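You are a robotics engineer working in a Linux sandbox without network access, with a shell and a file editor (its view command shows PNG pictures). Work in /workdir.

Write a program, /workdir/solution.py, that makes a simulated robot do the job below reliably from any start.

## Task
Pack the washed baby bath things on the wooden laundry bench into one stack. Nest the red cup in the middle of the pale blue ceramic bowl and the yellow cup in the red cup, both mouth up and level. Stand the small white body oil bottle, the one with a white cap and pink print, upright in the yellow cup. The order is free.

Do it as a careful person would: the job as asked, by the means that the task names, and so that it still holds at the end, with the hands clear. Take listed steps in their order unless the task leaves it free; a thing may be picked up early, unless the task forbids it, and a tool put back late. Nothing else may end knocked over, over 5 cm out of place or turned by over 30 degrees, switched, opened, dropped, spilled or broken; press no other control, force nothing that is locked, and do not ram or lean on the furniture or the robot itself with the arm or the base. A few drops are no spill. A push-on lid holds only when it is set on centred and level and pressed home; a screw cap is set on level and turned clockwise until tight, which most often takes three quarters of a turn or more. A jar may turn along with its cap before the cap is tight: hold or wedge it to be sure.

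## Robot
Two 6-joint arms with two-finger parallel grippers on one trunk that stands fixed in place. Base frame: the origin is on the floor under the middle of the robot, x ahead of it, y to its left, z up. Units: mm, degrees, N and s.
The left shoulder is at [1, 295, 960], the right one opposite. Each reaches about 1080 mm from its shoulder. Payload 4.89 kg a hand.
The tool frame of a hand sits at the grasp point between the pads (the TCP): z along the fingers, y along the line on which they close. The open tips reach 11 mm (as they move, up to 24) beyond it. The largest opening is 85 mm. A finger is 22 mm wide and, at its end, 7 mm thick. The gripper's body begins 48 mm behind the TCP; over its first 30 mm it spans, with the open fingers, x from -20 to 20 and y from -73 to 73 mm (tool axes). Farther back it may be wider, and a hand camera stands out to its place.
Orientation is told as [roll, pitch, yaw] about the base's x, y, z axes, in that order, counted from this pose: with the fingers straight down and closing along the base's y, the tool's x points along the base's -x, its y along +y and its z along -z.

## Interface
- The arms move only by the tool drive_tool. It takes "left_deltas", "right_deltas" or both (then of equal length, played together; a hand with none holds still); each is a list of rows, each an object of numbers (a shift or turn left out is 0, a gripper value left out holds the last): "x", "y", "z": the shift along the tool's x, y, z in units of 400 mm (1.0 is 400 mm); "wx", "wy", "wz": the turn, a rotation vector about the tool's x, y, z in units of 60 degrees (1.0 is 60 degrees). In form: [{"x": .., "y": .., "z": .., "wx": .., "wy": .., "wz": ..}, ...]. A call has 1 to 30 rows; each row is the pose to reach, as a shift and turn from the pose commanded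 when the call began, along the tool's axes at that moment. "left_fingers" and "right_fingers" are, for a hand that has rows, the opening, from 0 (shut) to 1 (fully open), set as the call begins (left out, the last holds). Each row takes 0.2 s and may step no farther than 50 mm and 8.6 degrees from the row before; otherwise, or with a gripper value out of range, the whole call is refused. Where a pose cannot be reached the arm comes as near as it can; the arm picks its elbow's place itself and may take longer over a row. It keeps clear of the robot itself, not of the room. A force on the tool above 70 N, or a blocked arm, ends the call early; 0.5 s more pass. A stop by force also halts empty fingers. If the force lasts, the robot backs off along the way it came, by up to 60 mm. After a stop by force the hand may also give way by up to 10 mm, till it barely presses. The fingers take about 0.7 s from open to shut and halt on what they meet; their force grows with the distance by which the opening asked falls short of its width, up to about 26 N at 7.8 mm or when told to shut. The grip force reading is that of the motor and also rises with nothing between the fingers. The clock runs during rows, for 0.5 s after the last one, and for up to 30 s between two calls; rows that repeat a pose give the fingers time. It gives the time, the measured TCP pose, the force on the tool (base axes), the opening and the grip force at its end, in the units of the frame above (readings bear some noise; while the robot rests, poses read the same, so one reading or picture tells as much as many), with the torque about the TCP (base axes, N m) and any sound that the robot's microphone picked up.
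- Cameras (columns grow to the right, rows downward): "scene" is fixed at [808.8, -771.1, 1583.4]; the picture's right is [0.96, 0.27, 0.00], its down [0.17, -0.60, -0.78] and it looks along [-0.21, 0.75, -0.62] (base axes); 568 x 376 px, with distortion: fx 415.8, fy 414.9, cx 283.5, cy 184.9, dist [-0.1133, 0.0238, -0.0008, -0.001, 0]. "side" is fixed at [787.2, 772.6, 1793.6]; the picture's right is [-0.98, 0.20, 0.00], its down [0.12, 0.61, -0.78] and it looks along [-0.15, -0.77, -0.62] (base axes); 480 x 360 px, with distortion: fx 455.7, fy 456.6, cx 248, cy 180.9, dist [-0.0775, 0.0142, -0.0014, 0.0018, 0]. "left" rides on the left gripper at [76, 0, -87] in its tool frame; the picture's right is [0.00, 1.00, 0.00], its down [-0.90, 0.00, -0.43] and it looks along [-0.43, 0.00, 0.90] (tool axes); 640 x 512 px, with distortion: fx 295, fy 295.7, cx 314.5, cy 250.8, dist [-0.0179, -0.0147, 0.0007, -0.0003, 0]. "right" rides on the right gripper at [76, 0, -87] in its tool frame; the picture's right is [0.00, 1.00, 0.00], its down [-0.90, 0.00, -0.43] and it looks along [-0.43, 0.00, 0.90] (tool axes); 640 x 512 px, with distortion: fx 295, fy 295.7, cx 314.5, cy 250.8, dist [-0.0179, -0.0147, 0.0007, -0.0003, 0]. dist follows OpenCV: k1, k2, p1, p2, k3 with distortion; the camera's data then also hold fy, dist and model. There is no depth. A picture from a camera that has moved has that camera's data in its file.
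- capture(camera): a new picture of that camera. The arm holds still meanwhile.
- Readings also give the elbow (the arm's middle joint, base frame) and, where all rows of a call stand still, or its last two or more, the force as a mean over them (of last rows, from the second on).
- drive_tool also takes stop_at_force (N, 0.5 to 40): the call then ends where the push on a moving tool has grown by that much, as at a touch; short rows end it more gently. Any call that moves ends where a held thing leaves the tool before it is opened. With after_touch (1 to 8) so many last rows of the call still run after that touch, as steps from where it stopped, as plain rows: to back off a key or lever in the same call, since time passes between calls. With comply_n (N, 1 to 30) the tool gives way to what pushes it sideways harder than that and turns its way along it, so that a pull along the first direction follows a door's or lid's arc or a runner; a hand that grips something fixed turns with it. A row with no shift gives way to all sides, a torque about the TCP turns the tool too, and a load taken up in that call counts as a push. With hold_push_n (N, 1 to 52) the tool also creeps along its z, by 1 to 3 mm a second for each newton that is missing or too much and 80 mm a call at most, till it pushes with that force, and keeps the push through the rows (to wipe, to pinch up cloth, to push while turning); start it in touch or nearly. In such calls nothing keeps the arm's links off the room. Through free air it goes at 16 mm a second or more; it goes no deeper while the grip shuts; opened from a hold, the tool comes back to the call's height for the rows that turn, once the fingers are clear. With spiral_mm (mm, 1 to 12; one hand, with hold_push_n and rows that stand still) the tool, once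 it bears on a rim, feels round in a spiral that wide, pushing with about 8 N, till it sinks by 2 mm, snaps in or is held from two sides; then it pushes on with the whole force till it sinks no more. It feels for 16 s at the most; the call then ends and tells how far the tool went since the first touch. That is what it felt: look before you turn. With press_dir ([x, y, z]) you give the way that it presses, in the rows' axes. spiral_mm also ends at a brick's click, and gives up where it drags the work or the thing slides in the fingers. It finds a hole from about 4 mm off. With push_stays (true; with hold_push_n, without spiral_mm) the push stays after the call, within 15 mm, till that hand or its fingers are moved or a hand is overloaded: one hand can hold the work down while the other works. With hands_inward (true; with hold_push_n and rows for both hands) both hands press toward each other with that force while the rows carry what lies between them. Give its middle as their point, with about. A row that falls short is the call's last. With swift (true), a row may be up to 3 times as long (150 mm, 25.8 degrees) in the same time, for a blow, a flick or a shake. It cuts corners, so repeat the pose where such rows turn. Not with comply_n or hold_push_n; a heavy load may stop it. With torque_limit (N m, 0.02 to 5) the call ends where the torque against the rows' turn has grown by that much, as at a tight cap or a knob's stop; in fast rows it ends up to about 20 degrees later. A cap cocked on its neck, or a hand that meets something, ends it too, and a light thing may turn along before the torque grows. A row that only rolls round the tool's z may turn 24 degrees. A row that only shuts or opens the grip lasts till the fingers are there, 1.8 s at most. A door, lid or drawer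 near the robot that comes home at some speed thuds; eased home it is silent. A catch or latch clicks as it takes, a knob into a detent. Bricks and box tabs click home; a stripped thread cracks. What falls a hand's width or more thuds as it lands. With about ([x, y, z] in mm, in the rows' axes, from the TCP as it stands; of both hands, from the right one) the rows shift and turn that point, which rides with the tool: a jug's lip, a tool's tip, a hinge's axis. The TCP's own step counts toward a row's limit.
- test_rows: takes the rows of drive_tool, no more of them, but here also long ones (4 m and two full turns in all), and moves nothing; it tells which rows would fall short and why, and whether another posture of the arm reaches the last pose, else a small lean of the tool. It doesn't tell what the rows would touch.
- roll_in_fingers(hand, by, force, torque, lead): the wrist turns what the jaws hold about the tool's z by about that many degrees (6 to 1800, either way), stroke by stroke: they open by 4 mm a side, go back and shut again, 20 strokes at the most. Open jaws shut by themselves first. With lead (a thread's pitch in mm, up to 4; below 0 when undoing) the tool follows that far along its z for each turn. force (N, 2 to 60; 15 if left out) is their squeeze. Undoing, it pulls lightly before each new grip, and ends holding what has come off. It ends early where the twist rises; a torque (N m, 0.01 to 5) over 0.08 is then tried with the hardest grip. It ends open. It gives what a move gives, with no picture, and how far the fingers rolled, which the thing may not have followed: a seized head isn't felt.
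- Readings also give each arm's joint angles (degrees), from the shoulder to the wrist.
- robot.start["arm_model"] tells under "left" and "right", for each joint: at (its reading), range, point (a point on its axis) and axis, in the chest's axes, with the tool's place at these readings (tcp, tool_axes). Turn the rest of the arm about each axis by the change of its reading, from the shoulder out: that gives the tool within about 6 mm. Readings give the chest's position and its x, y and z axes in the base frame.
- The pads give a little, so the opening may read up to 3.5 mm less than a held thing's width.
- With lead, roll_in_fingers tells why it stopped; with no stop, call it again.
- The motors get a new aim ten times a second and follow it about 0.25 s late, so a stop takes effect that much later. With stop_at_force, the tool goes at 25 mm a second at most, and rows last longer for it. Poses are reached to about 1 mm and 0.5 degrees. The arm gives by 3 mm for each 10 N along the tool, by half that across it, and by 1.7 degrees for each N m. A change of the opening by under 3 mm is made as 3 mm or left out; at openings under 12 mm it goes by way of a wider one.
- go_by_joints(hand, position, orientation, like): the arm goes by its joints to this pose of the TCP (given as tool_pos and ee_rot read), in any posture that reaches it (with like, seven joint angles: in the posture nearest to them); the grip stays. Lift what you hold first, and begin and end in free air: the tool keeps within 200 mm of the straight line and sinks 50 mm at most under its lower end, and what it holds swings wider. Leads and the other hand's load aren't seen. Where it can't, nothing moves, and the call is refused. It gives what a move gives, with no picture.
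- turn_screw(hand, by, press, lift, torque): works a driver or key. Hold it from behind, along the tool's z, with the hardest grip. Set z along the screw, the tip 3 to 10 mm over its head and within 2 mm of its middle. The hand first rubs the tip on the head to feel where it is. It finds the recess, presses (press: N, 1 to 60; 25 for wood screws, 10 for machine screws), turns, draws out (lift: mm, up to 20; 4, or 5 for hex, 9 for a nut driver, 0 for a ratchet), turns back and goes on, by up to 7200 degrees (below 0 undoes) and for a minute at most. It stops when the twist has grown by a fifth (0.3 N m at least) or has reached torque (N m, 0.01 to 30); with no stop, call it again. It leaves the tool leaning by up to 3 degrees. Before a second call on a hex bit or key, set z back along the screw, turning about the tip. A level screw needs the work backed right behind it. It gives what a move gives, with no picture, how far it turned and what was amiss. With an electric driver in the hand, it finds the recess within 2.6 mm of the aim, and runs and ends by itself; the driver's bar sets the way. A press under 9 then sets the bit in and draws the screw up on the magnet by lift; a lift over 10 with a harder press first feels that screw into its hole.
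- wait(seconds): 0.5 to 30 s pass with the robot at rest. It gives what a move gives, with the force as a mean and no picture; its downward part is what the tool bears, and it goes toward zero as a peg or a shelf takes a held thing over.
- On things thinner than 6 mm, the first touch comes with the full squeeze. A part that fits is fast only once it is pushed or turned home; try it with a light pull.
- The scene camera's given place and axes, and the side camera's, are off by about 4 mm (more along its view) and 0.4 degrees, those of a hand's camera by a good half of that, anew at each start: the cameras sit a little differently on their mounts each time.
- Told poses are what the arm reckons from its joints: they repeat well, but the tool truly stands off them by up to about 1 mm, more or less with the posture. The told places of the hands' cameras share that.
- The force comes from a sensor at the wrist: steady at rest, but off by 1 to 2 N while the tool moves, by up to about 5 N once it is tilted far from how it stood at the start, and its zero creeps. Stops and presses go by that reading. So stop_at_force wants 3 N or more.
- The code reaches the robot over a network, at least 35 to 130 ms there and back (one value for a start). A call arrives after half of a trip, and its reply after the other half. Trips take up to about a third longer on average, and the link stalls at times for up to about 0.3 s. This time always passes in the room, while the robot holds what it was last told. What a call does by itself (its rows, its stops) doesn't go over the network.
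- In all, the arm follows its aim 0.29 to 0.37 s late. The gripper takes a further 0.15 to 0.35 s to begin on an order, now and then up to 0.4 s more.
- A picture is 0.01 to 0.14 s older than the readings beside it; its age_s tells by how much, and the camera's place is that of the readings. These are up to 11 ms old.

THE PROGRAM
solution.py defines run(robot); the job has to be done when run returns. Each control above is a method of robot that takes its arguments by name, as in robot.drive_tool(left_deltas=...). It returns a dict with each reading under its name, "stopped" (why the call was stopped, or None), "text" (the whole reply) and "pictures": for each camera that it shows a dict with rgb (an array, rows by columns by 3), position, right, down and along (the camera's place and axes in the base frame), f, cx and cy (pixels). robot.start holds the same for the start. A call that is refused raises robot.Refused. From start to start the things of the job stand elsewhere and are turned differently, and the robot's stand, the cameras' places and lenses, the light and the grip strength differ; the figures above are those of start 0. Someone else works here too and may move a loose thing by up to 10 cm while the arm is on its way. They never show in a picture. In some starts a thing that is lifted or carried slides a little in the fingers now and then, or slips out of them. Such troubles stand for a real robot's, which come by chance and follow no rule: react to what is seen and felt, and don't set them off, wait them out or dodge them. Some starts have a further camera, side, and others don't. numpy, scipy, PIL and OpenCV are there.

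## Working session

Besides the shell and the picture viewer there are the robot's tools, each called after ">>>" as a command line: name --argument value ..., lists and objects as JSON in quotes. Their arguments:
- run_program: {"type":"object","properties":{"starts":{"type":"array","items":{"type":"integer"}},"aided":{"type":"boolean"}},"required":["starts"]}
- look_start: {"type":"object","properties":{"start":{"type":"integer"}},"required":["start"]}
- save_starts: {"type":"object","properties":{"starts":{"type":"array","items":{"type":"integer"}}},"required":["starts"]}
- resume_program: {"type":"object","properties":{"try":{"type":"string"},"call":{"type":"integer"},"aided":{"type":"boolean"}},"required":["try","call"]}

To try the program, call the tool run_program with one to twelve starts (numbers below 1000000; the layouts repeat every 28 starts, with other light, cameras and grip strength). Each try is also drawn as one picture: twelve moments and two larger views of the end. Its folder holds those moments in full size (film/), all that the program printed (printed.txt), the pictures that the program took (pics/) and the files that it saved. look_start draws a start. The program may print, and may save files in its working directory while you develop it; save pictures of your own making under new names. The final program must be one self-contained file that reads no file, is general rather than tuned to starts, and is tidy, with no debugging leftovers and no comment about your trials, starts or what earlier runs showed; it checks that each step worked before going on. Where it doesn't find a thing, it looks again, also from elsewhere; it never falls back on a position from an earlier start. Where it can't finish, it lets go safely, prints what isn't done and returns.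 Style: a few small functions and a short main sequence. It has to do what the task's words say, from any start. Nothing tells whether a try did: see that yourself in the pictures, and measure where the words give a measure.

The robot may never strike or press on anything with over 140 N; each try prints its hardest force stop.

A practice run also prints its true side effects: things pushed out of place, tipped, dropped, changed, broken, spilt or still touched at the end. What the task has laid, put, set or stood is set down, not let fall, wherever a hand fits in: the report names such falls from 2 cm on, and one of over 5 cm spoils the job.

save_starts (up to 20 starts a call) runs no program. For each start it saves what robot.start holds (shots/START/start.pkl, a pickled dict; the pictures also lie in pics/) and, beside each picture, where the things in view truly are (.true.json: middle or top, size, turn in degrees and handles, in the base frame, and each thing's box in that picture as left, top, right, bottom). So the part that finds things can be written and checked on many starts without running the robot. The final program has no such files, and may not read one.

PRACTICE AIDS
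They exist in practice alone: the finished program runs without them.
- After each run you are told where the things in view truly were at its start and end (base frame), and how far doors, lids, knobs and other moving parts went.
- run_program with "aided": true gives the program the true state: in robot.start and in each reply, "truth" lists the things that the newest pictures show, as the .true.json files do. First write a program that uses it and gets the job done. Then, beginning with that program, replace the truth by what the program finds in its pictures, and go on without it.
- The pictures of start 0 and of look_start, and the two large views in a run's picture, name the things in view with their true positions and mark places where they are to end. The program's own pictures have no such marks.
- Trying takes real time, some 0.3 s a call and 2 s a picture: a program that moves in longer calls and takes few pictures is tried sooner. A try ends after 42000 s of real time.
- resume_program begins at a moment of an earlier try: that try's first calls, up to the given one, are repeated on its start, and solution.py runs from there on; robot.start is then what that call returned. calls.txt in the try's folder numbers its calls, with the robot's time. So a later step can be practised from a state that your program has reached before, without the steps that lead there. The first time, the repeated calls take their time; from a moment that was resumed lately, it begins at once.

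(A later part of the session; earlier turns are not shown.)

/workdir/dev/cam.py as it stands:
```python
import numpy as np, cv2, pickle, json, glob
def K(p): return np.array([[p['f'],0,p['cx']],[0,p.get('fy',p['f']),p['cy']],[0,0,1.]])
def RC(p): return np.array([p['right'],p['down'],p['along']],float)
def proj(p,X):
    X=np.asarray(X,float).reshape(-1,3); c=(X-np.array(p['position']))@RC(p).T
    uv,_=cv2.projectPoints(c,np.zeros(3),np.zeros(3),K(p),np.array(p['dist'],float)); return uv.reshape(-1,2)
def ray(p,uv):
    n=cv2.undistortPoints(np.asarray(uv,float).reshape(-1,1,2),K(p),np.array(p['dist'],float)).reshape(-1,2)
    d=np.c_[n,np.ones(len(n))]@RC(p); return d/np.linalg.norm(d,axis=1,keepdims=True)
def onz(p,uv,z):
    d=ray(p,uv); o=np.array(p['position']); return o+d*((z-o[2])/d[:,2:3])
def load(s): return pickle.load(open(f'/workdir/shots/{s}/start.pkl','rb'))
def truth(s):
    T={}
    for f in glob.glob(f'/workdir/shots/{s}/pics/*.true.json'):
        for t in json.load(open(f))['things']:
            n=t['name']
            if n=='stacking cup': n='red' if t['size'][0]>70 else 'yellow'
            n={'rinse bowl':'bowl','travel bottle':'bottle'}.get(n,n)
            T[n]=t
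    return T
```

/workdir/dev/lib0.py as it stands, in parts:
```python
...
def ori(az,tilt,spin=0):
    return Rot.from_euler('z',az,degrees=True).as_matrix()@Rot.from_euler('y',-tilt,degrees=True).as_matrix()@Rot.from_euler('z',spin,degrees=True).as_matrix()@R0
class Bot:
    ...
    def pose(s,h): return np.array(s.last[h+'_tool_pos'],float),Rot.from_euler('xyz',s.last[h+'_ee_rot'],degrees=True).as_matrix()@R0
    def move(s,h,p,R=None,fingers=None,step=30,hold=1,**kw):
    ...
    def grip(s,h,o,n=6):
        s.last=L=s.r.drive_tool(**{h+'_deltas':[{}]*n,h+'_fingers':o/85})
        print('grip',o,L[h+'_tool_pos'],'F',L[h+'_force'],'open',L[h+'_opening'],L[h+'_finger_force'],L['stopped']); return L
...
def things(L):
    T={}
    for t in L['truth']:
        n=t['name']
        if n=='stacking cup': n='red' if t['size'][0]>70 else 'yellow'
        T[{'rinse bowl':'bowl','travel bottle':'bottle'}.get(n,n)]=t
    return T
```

>>> run_program --starts '[0]' --aided true

```text
start 0: the program ran to its end; ended at 39 s after 33 calls; force stops 0; side effects: none; picture: runs/003_start0/film.png
truly, at the start (base frame, mm): stacking cup middle [873.0, 0.0, 923.0], turned 177.0 degrees; rinse bowl middle [636.0, 8.0, 930.0], turned -23.0 degrees; stacking cup middle [665.0, -334.0, 923.0], turned 70.0 degrees; travel bottle middle [645.0, -152.0, 952.0], turned 17.0 degrees; yellow cup top [665.0, -334.0, 904.0], turned 70.0 degrees; travel bottle cap middle [645.0, -152.0, 999.0], turned 17.0 degrees; rechargeable battery middle [760.0, -360.0, 911.0], turned -90.0 degrees; alkaline battery middle [760.0, -305.0, 911.0], turned -90.0 degrees; rechargeable battery middle [760.0, -415.0, 911.0], turned -90.0 degrees; battery tray middle [760.0,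 -360.0, 906.0], turned -90.0 degrees; leather shoe middle [694.0, 272.0, 949.0], turned 2.0 degrees; battery tester button middle [786.0, -182.0, 921.0], slid to -0.0 (shut 0.0, open 3.0); battery tester middle [802.0, -200.0, 915.0], turned -90.0 degrees
truly, at the end (base frame, mm): stacking cup middle [873.0, 0.0, 923.0], turned 177.0 degrees; rinse bowl middle [636.0, 8.0, 930.0], turned -23.0 degrees; stacking cup middle [648.0, -244.0, 923.0], turned 71.0 degrees; travel bottle middle [645.0, -152.0, 952.0], turned 17.0 degrees; yellow cup top [648.0, -244.0, 904.0], turned 71.0 degrees; travel bottle cap middle [645.0, -152.0, 999.0], turned 17.0 degrees; battery tester button middle [786.0, -182.0, 921.0], slid to -0.0 (shut 0.0, open 3.0); tester slot spring middle [776.0, -230.0, 926.0], slid to -0.0 (shut 0.0, open 4.0); battery tester middle [802.0, -200.0, 915.0], turned -90.0 degrees; alkaline battery middle [760.0, -305.0, 911.0], turned -90.0 degrees; rechargeable battery middle [760.0, -360.0, 911.0], turned -90.0 degrees; battery tray middle [760.0, -360.0, 906.0], turned -90.0 degrees; leather shoe middle [694.0, 272.0, 949.0], turned 2.0 degrees; rechargeable battery middle [760.0, -415.0, 911.0], turned -90.0 degrees; battery charger switch middle [899.0, -94.0, 912.0], slid to 0.0 (shut 0.0, open 12.0); leather shoe middle [801.0, 262.0, 949.0], turned 2.0 degrees
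truly, parts that move: battery tester button slides from 0 (shut) to 3 (open) mm: -0 at the start, -0 to -0 on the way, -0 at the end; shoe polisher switch slides from 0 (shut) to 12 (open) mm: 0 at the start, 0 to 0 on the way, 0 at the end; polishing brush turns from 0 (shut) to 360 (open) degrees: -0 at the start, -0 to -0 on the way, -0 at the end; battery charger switch slides from 0 (shut) to 12 (open) mm: 0 at the start, 0 to 0 on the way, 0 at the end; tester slot spring slides from 0 (shut) to 4 (open) mm: -0 at the start, -0 to -0 on the way, -0 at the end; charger left slot spring slides from 0 (shut) to 4 (open) mm: -0 at the start, -0 to -0 on the way, -0 at the end; charger right slot spring slides from 0 (shut) to 4 (open) mm: -0 at the start, -0 to -0 on the way, -0 at the end; detector test button slides from 0 (shut) to 3 (open) mm: -0 at the start, -0 to -0 on the way, -0 at the end
 'right_tool_pos', 'right_ee_rot', 'right_force', 'right_torque', 'right_opening', 'right_finger_force', 'right_joint angles', 'right_elbow', "right joints allow a turn about the tool's z of", 'chest position', 'chest axes', 'truth', 'pictures'])
move left [ 700  250 1250] -> [700.1, 250.5, 1250.3] [0.0, 0.0, 0.0] F [0.1, -0.4, -0.2] open 85.3 0.1 t 4.7 None []
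move left [ 700  100 1250] -> [699.7, 99.7, 1249.2] [0.0, 0.0, 0.0] F [0.2, -0.1, -0.2] open 85.3 0.1 t 6.9 None []
move left [ 780  100 1200] -> [749.2, 100.1, 1217.6] [-0.1, -0.2, 0.0] F [-0.1, 0.3, 0.0] open 85.3 0.2 t 8.3 None []
move left [ 700  -50 1250] -> [741.5, 84.0, 1220.4] [-0.3, -0.7, 0.0] F [0.4, 0.0, -0.1] open 85.3 0.1 t 9.4 None []
taken
dict_keys(['stopped', 'text', 'taken', 'truth', 'pictures'])
move left [ 873.    0. 1010.] -> [783.6, 57.9, 1148.7] [-0.3, -0.6, -6.5] F [-0.3, -0.3, 0.2] open 85.3 0.0 t 11.0 None []
move left [ 833.  -20. 1030.] -> [833.2, -20.1, 1030.3] [0.2, -25.1, -20.1] F [0.5, -0.4, -1.8] open 85.3 0.1 t 13.3 None []
move left [ 873.    0. 1060.] -> [856.9, -7.3, 1047.1] [-0.2, -9.7, -20.1] F [0.7, -0.7, -0.8] open 85.3 0.0 t 14.8 None []
move left [ 636.    8. 1060.] -> [636.4, 7.6, 1061.3] [0.3, 0.0, -20.1] F [0.6, -0.4, -0.1] open 85.3 0.2 t 17.4 None []
move left [ 636.    8. 1000.] -> [636.2, 8.0, 999.9] [-0.1, 0.0, -20.1] F [0.1, -0.1, 0.1] open 85.3 0.1 t 18.9 None []
move left [ 636.    8. 1100.] -> [635.9, 8.2, 1099.9] [-0.1, 0.0, -20.1] F [-0.3, -0.1, -0.4] open 85.3 0.1 t 20.8 None []
move left [ 550  300 1200] -> [548.8, 299.0, 1200.6] [0.3, 0.0, 0.4] F [0.0, -1.0, -0.4] open 85.3 0.0 t 23.9 None []
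move right [ 665. -334. 1100.] -> [665.5, -334.3, 1100.0] [0.0, 0.0, 0.0] F [-0.6, -0.1, 0.1] open 85.3 0.1 t 26.6 None []
move right [ 665. -334.  990.] -> [664.8, -333.9, 990.6] [0.0, 0.0, 0.0] F [-0.5, 0.3, 0.2] open 85.3 0.0 t 28.3 None []
move right [ 605. -334.  990.] -> [604.8, -333.5, 989.9] [0.2, -35.0, -0.2] F [0.9, -0.1, 0.5] open 85.3 0.1 t 30.3 None []
move right [ 665. -334. 1100.] -> [664.9, -334.2, 1100.5] [0.0, 0.1, -0.1] F [-0.5, 0.1, -0.3] open 85.3 0.1 t 32.5 None []
move right [ 645. -152. 1100.] -> [644.9, -152.1, 1098.8] [0.0, 0.1, -0.1] F [-0.2, -0.3, -0.2] open 85.3 0.0 t 34.9 None []
move right [ 585. -152. 1050.] -> [584.6, -152.3, 1050.1] [0.0, 0.0, 0.4] F [-0.5, 0.4, -0.2] open 85.3 0.0 t 36.5 None []
move right [ 585. -152. 1000.] -> [585.4, -152.4, 1000.1] [0.1, -40.3, 0.0] F [0.7, -0.2, 0.9] open 85.3 0.0 t 38.7 None []
```

```bash
cd /workdir; ls runs/003_start0 runs/003_start0/*/ | head -80; head -40 runs/003_start0/printed.txt | cut -c1-400; cat runs/003_start0/calls.txt | cut -c1-200 | head -20; cat > dev/snaps.py <<'E'
import sys,glob,pickle,cv2,numpy as np
d=sys.argv[1]; pat=sys.argv[2]; nc=int(sys.argv[3])
ims=[]
for f in sorted(glob.glob(d+'/**/'+pat,recursive=True)):
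    im=pickle.load(open(f,'rb'))['pic']['rgb'][:,:,::-1].copy(); cv2.putText(im,f.split('/')[-1][4:-4],(5,20),0,0.7,(0,255,0),2); ims.append(im)
H=max(i.shape[0] for i in ims);W=max(i.shape[1] for i in ims)
ims=[np.pad(i,((0,H-i.shape[0]),(0,W-i.shape[1]),(0,0))) for i in ims]
while len(ims)%nc: ims.append(ims[0]*0)
cv2.imwrite('/workdir/dev/m1.png',np.vstack([np.hstack(ims[i:i+nc]) for i in range(0,len(ims),nc)]))
E
python3 dev/snaps.py runs/003_start0 'snap*[tr]_*.pkl' 3
```

```text
runs/003_start0:
calls.txt
film
film.png
pics
printed.txt
snap00_left_survey.pkl
snap01_left_survey.pkl
snap02_left_survey.pkl
snap03_left_survey.pkl
snap04_left_red.pkl
snap05_left_red.pkl
snap06_left_bowl.pkl
snap07_right_yel.pkl
snap08_right_yel.pkl
snap09_right_bot.pkl
snap10_right_bot.pkl
snap11_right_bot.pkl
snap12_scene_.pkl
snap13_side_.pkl
solution.py

runs/003_start0/film/:
00_0s.png
01_7s.png
02_7s.png
03_13s.png
04_19s.png
05_27s.png
06_27s.png
07_33s.png
08_39s.png
09_39s.png
10_39s.png
11_39s.png

runs/003_start0/pics/:
000_left.json
000_left.png
000_right.json
000_right.png
000_scene.json
000_scene.png
000_side.json
000_side.png
003_left.json
003_left.png
006_left.json
006_left.png
008_left.json
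008_left.png
010_left.json
010_left.png
012_left.json
012_left.png
015_left.json
015_left.png
020_left.json
020_left.png
026_right.json
026_right.png
028_right.json
028_right.png
032_right.json
032_right.png
034_right.json
034_right.png
037_right.json
037_right.png
038_scene.json
038_scene.png
039_side.json
039_side.png
<class 'list'> [{'name': 'stacking cup', 'centre': [873.0, 0.0, 923.0], 'size': [74.0, 70.0, 45.0], 'yaw': 177.0, 'tilt': 0, 'foot_top_z': [900.0, 945.0]}, {'name': 'rinse bowl', 'centre': [636.0, 8.0, 930.0], 'size': [120.0, 120.0, 61.0], 'yaw': -23.0, 'tilt': 0, 'foot_top_z': [900.0, 961.0]}, {'name': 'stacking 
move right [ 500 -450 1250] -> [499.5, -449.8, 1249.6] [0.0, -0.1, 0.0] F [0.0, 0.0, 0.4] open 85.3 0.1 t 1.8 None []
t: 1.8
left_tool_pos: [467.2, 80.8, 1186.5]
left_ee_rot: [0.0, 0.0, 0.0]
left_force: [0.0, 0.0, -0.2]
left_torque: [-0.01, 0.0, 0.0]
left_opening: 85.3
left_finger_force: 0.0
left_joint angles: [25.1, 3.1, 0.0, 80.4, 83.5, 90.0, 25.1]
left_elbow: [78.0, 404.0, 1384.1]
right_tool_pos: [499.5, -449.8, 1249.6]
right_ee_rot: [0.0, -0.1, 0.0]
right_force: [0.0, 0.0, 0.4]
right_torque: [0.0, 0.0, 0.0]
right_opening: 85.3
right_finger_force: 0.1
right_joint angles: [-21.6, -7.7, 0.0, 81.3, 73.6, 89.9, -21.6]
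right_elbow: [10.1, -393.1, 1381.0]
right joints allow a turn about the tool's z of: [190.0, -150.0]
chest position: [-0.1, -0.1, 960.0]
chest axes: [[1.0, -0.0001, 0.0], [0.0001, 1.0, 0.0], [0.0, 0.0, 1.0]]
dict_keys(['stopped', 'text', 't', 'left_tool_pos', 'left_ee_rot', 'left_force', 'left_torque', 'left_opening', 'left_finger_force', 'left_joint angles', 'left_elbow', 'right_tool_pos', 'right_ee_rot', 'right_force', 'right_torque', 'right_opening', 'right_finger_force', 'right_joint angles', 'right_elbow', "right joints allow a turn about the tool's z of", 'chest position', 'chest axes', 'truth',
move left [ 700  250 1250] -> [700.1, 250.5, 1250.3] [0.0, 0.0, 0.0] F [0.1, -0.4, -0.2] open 85.3 0.1 t 4.7 None []
move left [ 700  100 1250] -> [699.7, 99.7, 1249.2] [0.0, 0.0, 0.0] F [0.2, -0.1, -0.2] open 85.3 0.1 t 6.9 None []
move left [ 780  100 1200] -> [749.2, 100.1, 1217.6] [-0.1, -0.2, 0.0] F [-0.1, 0.3, 0.0] open 85.3 0.2 t 8.3 None []
move left [ 700  -50 1250] -> [741.5, 84.0, 1220.4] [-0.3, -0.7, 0.0] F [0.4, 0.0, -0.1] open 85.3 0.1 t 9.4 None []
taken
dict_keys(['stopped', 'text', 'taken', 'truth', 'pictures'])
move left [ 873.    0. 1010.] -> [783.6, 57.9, 1148.7] [-0.3, -0.6, -6.5] F [-0.3, -0.3, 0.2] open 85.3 0.0 t 11.0 None []
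move left [ 833.  -20. 1030.] -> [833.2, -20.1, 1030.3] [0.2, -25.1, -20.1] F [0.5, -0.4, -1.8] open 85.3 0.1 t 13.3 None []
move left [ 873.    0. 1060.] -> [856.9, -7.3, 1047.1] [-0.2, -9.7, -20.1] F [0.7, -0.7, -0.8] open 85.3 0.0 t 14.8 None []
move left [ 636.    8. 1060.] -> [636.4, 7.6, 1061.3] [0.3, 0.0, -20.1] F [0.6, -0.4, -0.1] open 85.3 0.2 t 17.4 None []
move left [ 636.    8. 1000.] -> [636.2, 8.0, 999.9] [-0.1, 0.0, -20.1] F [0.1, -0.1, 0.1] open 85.3 0.1 t 18.9 None []
move left [ 636.    8. 1100.] -> [635.9, 8.2, 1099.9] [-0.1, 0.0, -20.1] F [-0.3, -0.1, -0.4] open 85.3 0.1 t 20.8 None []
move left [ 550  300 1200] -> [548.8, 299.0, 1200.6] [0.3, 0.0, 0.4] F [0.0, -1.0, -0.4] open 85.3 0.0 t 23.9 None []
move right [ 665. -334. 1100.] -> [665.5, -334.3, 1100.0] [0.0, 0.0, 0.0] F [-0.6, -0.1, 0.1] open 85.3 0.1 t 26.6 None []
move right [ 665. -334.  990.] -> [664.8, -333.9, 990.6] [0.0, 0.0, 0.0] F [-0.5, 0.3, 0.2] open 85.3 0.0 t 28.3 None []
move right [ 605. -334.  990.] -> [604.8, -333.5, 989.9] [0.2, -35.0, -0.2] F [0.9, -0.1, 0.5] open 85.3 0.1 t 30.3 None []
move right [ 665. -334. 1100.] -> [664.9, -334.2, 1100.5] [0.0, 0.1, -0.1] F [-0.5, 0.1, -0.3] open 85.3 0.1 t 32.5 None []
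1 1.8 s drive_tool
2 4.7 s drive_tool
3 4.8 s capture
4 6.9 s drive_tool
5 7.0 s capture
6 8.3 s drive_tool
7 8.4 s capture
8 9.4 s drive_tool
9 9.5 s capture
10 11.0 s drive_tool
11 11.2 s capture
12 13.3 s drive_tool
13 13.4 s capture
14 14.8 s drive_tool
15 17.4 s drive_tool
16 18.9 s drive_tool
17 19.0 s capture
18 20.8 s drive_tool
19 23.9 s drive_tool
20 26.6 s drive_tool
```

View /workdir/dev/m1.png

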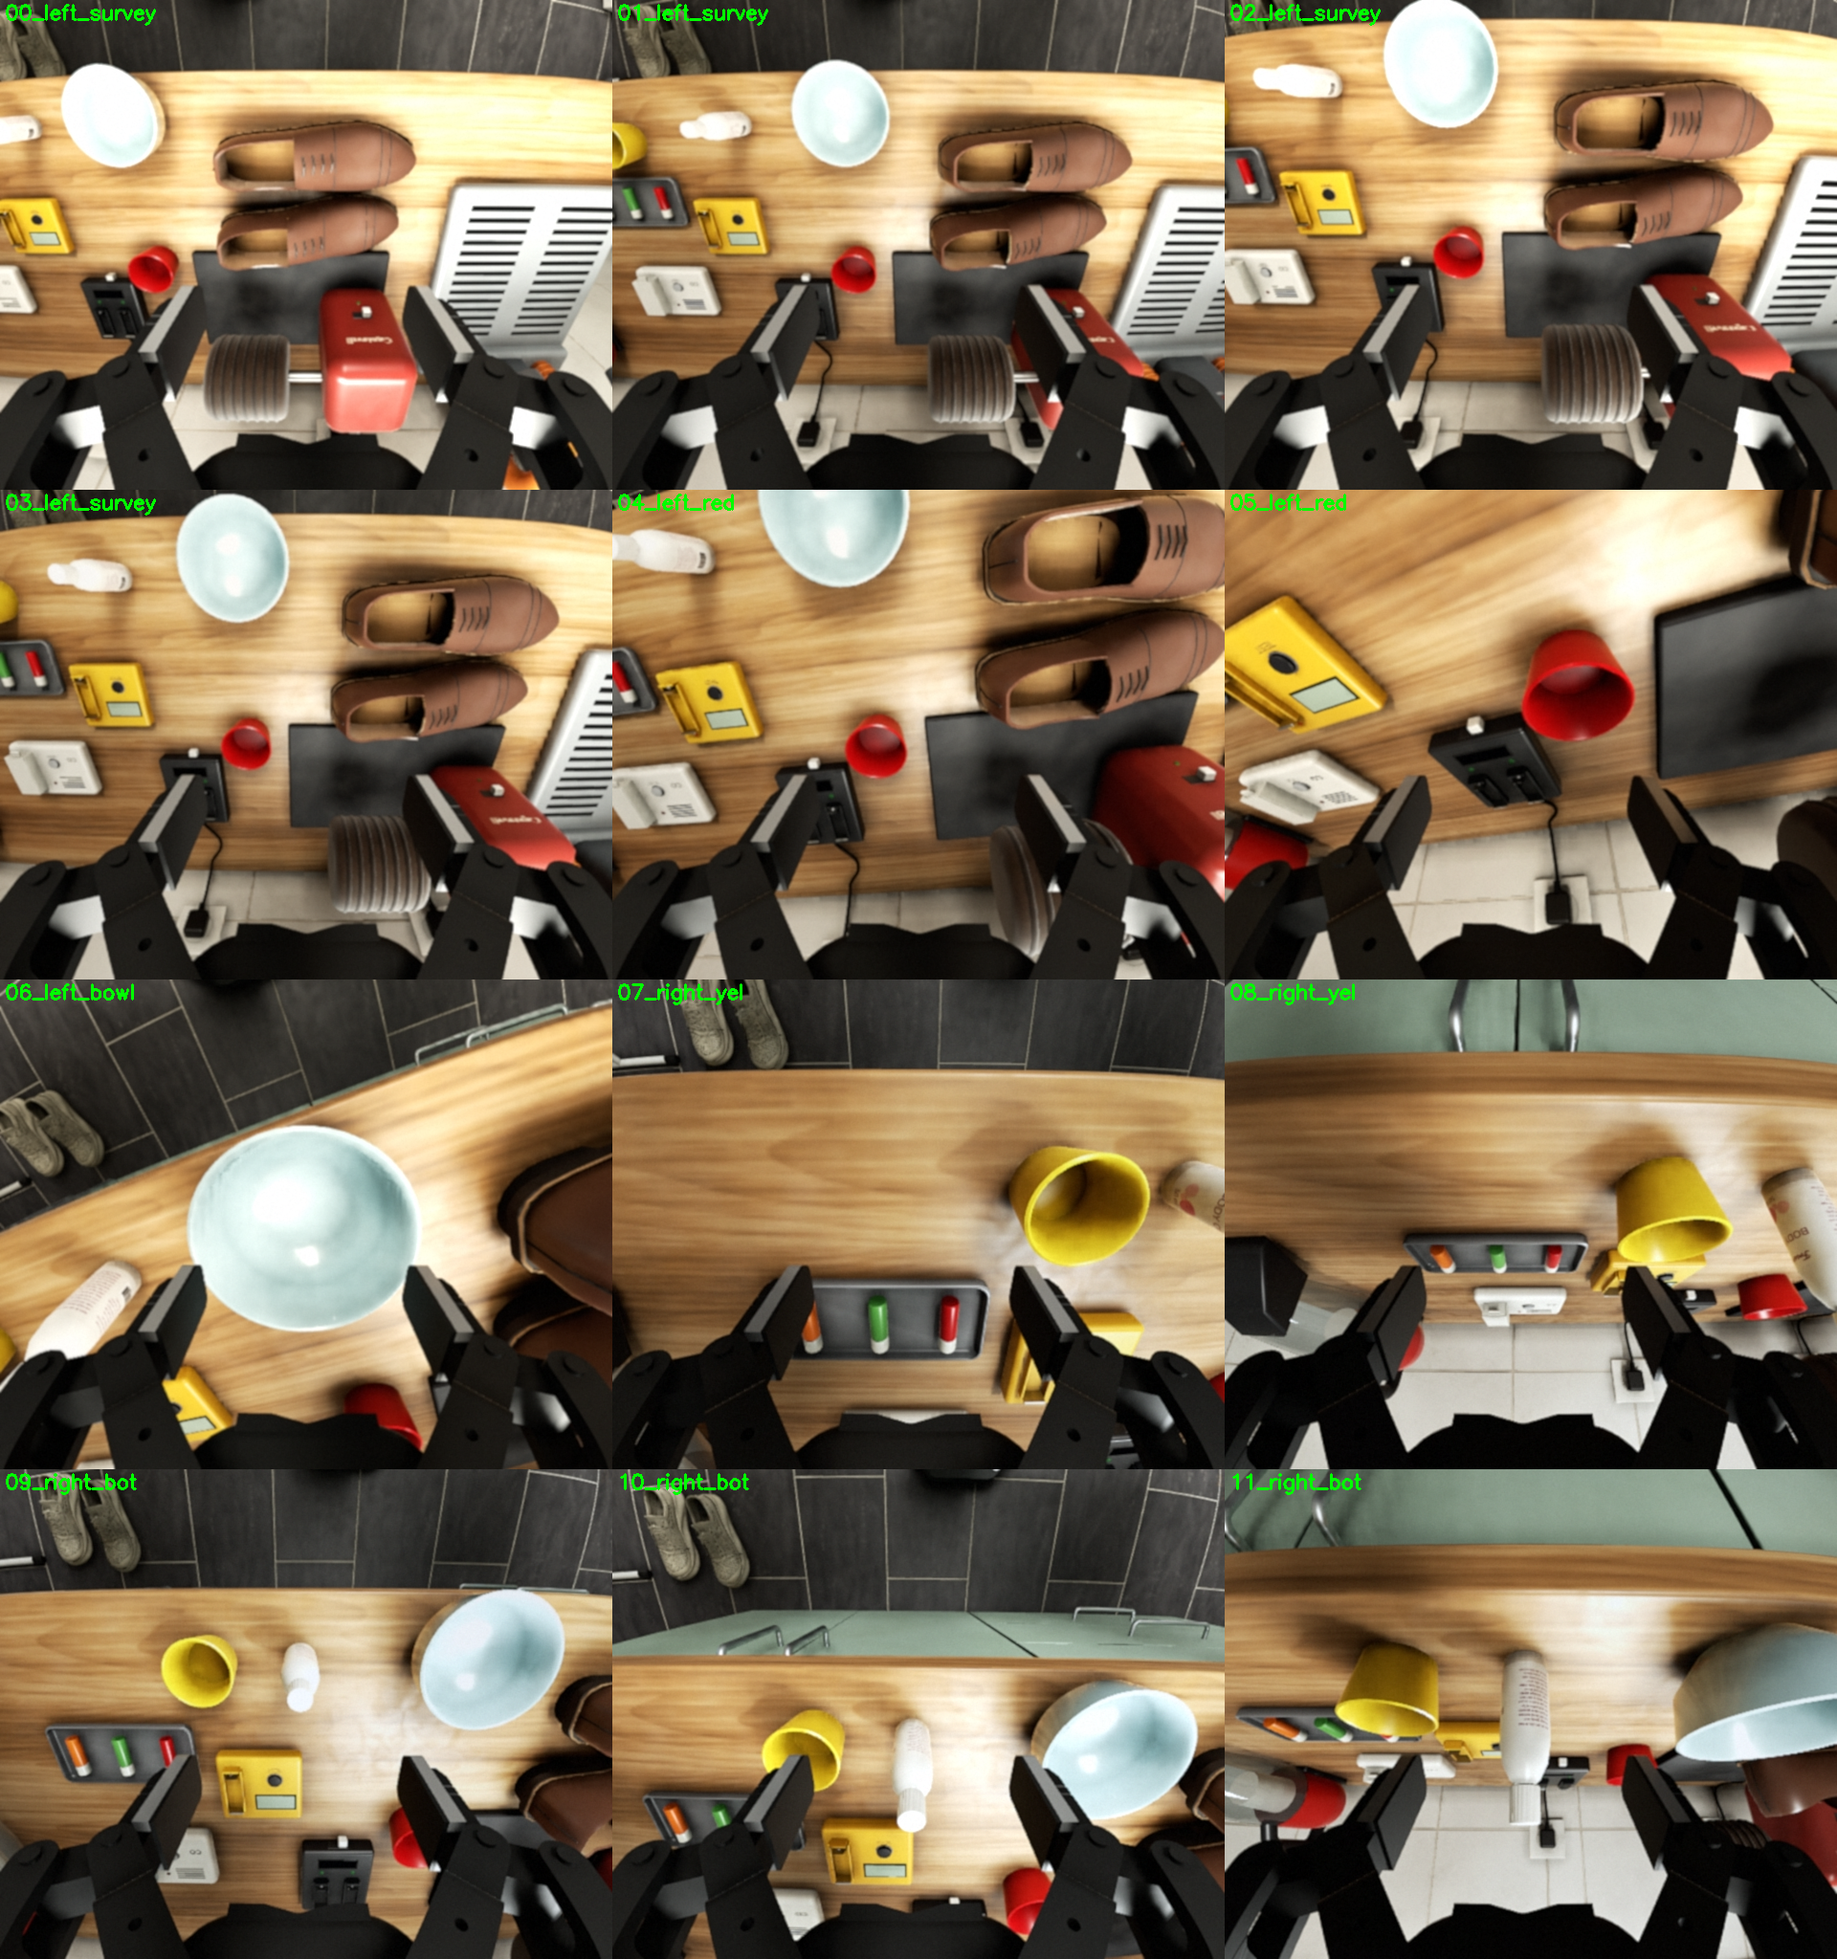

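```bash
cd /workdir/dev; cat > prof.py <<'E'
from cam import *
import sys
P={'red':[(0,28),(45,35.5)],'yellow':[(0,24),(45,30.5)],'bowl':[(0,27),(6,28),(15,42),(30,53),(45,58),(61,60)],'bottle':[(0,15),(3,16),(72,16),(80,13.5),(87,8),(89,8.5),(110,8.5)]}
def snap(n): return pickle.load(open(glob.glob(f'../runs/003_start0/snap{n:02d}*')[0],'rb'))['pic']
C={'red':(873,0),'yellow':(648,-244),'bowl':(636,8),'bottle':(645,-152)}
out=[]
for n,k in[(5,'red'),(11,'red'),(8,'yellow'),(7,'yellow'),(11,'yellow'),(11,'bottle'),(11,'bowl'),(6,'bowl')]:
    p=snap(n); a=np.linspace(0,2*np.pi,40)
    rings=[proj(p,np.c_[C[k][0]+r*np.cos(a),C[k][1]+r*np.sin(a),900+z+0*a]) for z,r in P[k]]
    al=np.vstack(rings); c=(al.min(0)+al.max(0))/2; s=400/(al.max(0)-al.min(0)).max()
    im=cv2.warpAffine(p['rgb'][:,:,::-1],np.array([[s,0,240-s*c[0]],[0,s,240-s*c[1]]]),(480,480),flags=cv2.INTER_CUBIC)
    for r in rings:
        for q in r: cv2.circle(im,tuple(np.round((q-c)*s+240).astype(int)),1,(255,0,0),-1)
    out.append(im)
cv2.imwrite('m1.png',np.vstack([np.hstack(out[:4]),np.hstack(out[4:])]))
# rectified views
out=[]
for n,z in[(0,900),(1,900),(0,1100),(1,1100),(12,1100),(13,1100)]:
    p=snap(n); X,Y=np.meshgrid(np.arange(540,1180,1.),np.arange(600,-40,-1.))
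    uv=proj(p,np.c_[X.ravel(),Y.ravel(),z+0*X.ravel()]).reshape(*X.shape,2).astype(np.float32)
    im=cv2.remap(p['rgb'][:,:,::-1].copy(),uv[...,0],uv[...,1],cv2.INTER_LINEAR)
    for x in range(600,1180,100): cv2.line(im,(x-540,0),(x-540,640),(0,255,0),1); cv2.putText(im,str(x),(x-540,12),0,.5,(0,255,0))
    for y in range(0,600,100): cv2.line(im,(0,600-y),(640,600-y),(0,255,0),1); cv2.putText(im,str(y),(0,600-y),0,.5,(0,255,0))
    out.append(im)
cv2.imwrite('m2.png',np.vstack([np.hstack(out[:3]),np.hstack(out[3:])]))
E
python3 prof.py
```

```text
(no output)
```

View /workdir/dev/m1.png

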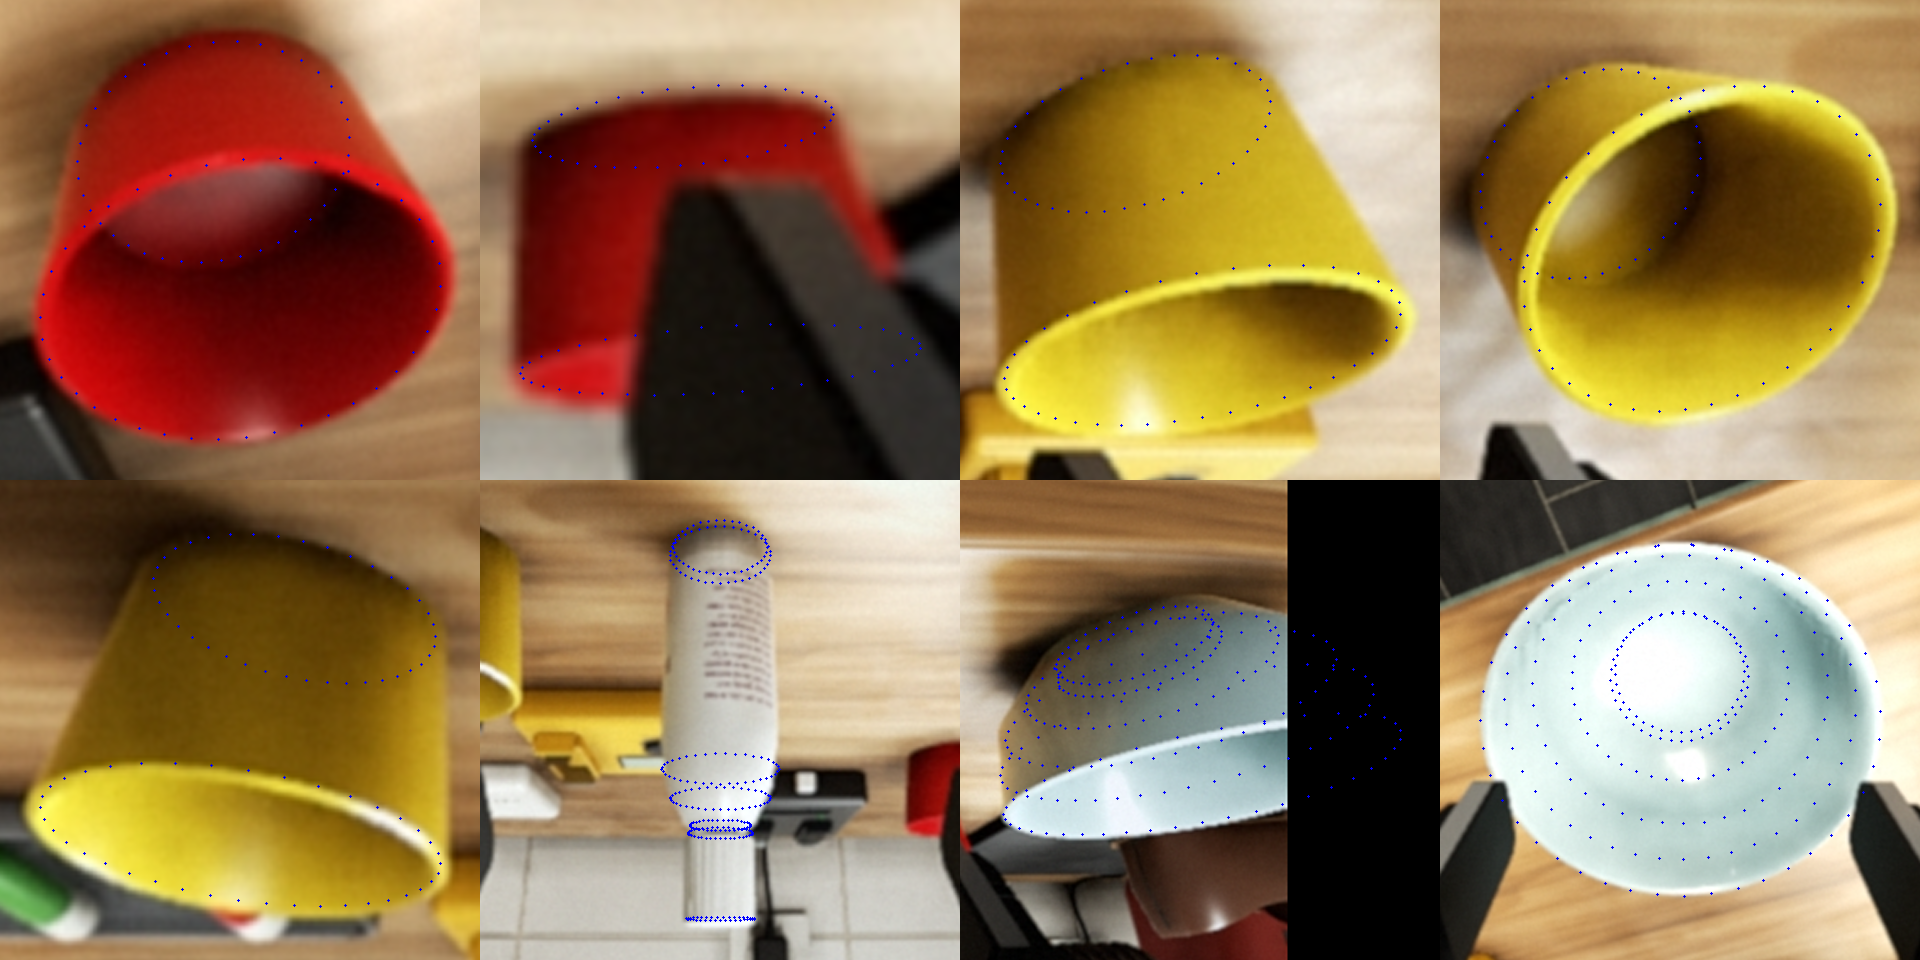

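View /workdir/dev/m2.png

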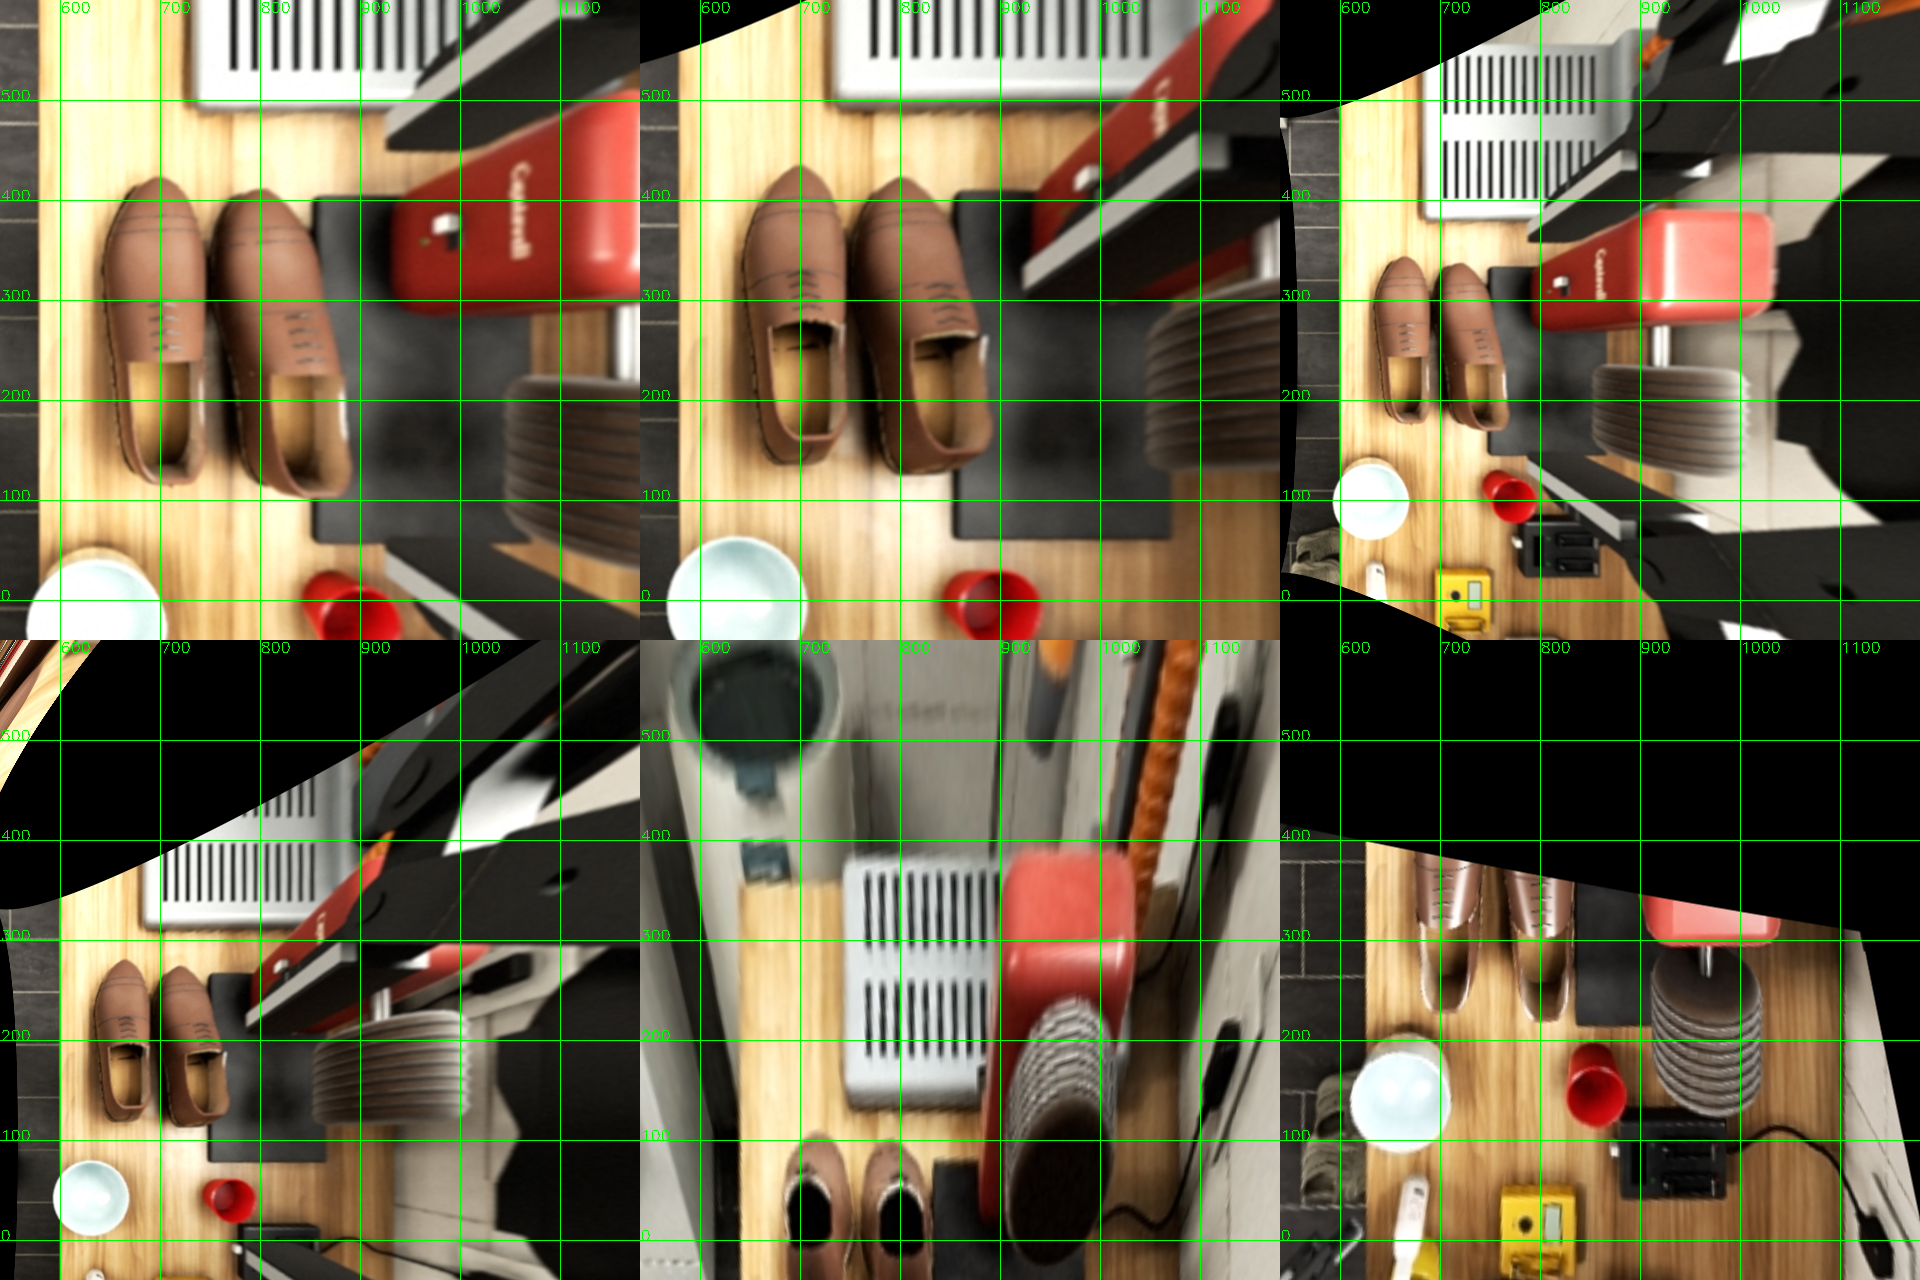

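```bash
cd /workdir; cat dev/lib0.py > solution.py; cat >> solution.py <<'E'
def ext(w): return 11+np.sqrt(56.8**2-(37.1-(85-w)/2)**2)-43
def run(robot):
    b=Bot(robot); T=things(robot.start)
    def upd(c,tag):
        L=b.snap(c,tag); T.update(things(L)); print('   ',tag,{k:(T[k]['centre'],T[k]['tilt'],T[k]['foot_top_z']) for k in('red','yellow','bowl','bottle')})
    C=lambda k: np.array(T[k]['centre'])
    inner=robot.start['left_tool_pos'][0]<400
    def cup(h,k,R,dia,depth,dest,foot):
        z=R[:,2]
        w=dia-24 if inner else dia
        for i in range(2):
            rim=np.r_[C(k)[:2],945]; g=rim-[0,0,depth]-z*ext(w)
            b.move(h,g+[0,0,70],R,fingers=w-14 if inner else 85); upd(h,'pre'+k)
        rim=np.r_[C(k)[:2],945]; g=rim-[0,0,depth]-z*ext(w)
        b.move(h,g,R,stop_at_force=6)
        b.grip(h,w+10 if inner else dia-8); upd(h,'grip'+k)
        b.move(h,g+[0,0,80],R); upd(h,'lift'+k)
        off=b.pose(h)[0]-np.r_[C(k)[:2],T[k]['foot_top_z'][0]]
        b.move(h,np.r_[C(dest)[:2],980]+off,R); upd(h,'over'+k)
        off=b.pose(h)[0]-np.r_[C(k)[:2],T[k]['foot_top_z'][0]]
        b.move(h,np.r_[C(dest)[:2],foot+25]+off,R,stop_at_force=4)
        b.move(h,np.r_[C(dest)[:2],foot-6]+off,R,step=2,stop_at_force=4); upd(h,'down'+k)
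        b.grip(h,w-14 if inner else dia+8); upd(h,'rel'+k)
        b.move(h,b.pose(h)[0]+[0,0,120],R); upd(h,'up'+k)
    b.move('right',[500,-450,1200])
    b.move('left',[650,100,1120],ori(-20,20))
    cup('left','red',ori(-20,20),73,15,'bowl',907)
    b.move('left',[520,400,1150],ori(0,0))
    cup('right','yellow',ori(0,0),63,18 if inner else 10,'red',911)
    h='right'; R=ori(10,30)
    for i in range(2):
        g=np.r_[C('bottle')[:2],972]-R[:,2]*8
        b.move(h,g+[0,0,100],R,fingers=65); upd(h,'prebot')
    g=np.r_[C('bottle')[:2],972]-R[:,2]*8
    b.move(h,g,R,stop_at_force=5); b.grip(h,24); upd(h,'gripbot')
    b.move(h,g+[0,0,80]); upd(h,'liftbot')
    off=b.pose(h)[0]-np.r_[C('bottle')[:2],T['bottle']['foot_top_z'][0]]
    b.move(h,np.r_[C('yellow')[:2],980]+off,R); upd(h,'overbot')
    b.move(h,np.r_[C('yellow')[:2],930]+off,R,stop_at_force=4)
    b.move(h,np.r_[C('yellow')[:2],905]+off,R,step=2,stop_at_force=4); upd(h,'downbot')
    b.grip(h,60); b.move(h,b.pose(h)[0]+[0,0,120],R); upd(h,'end'); upd('scene','end')
E
```

```text
(no output)
```

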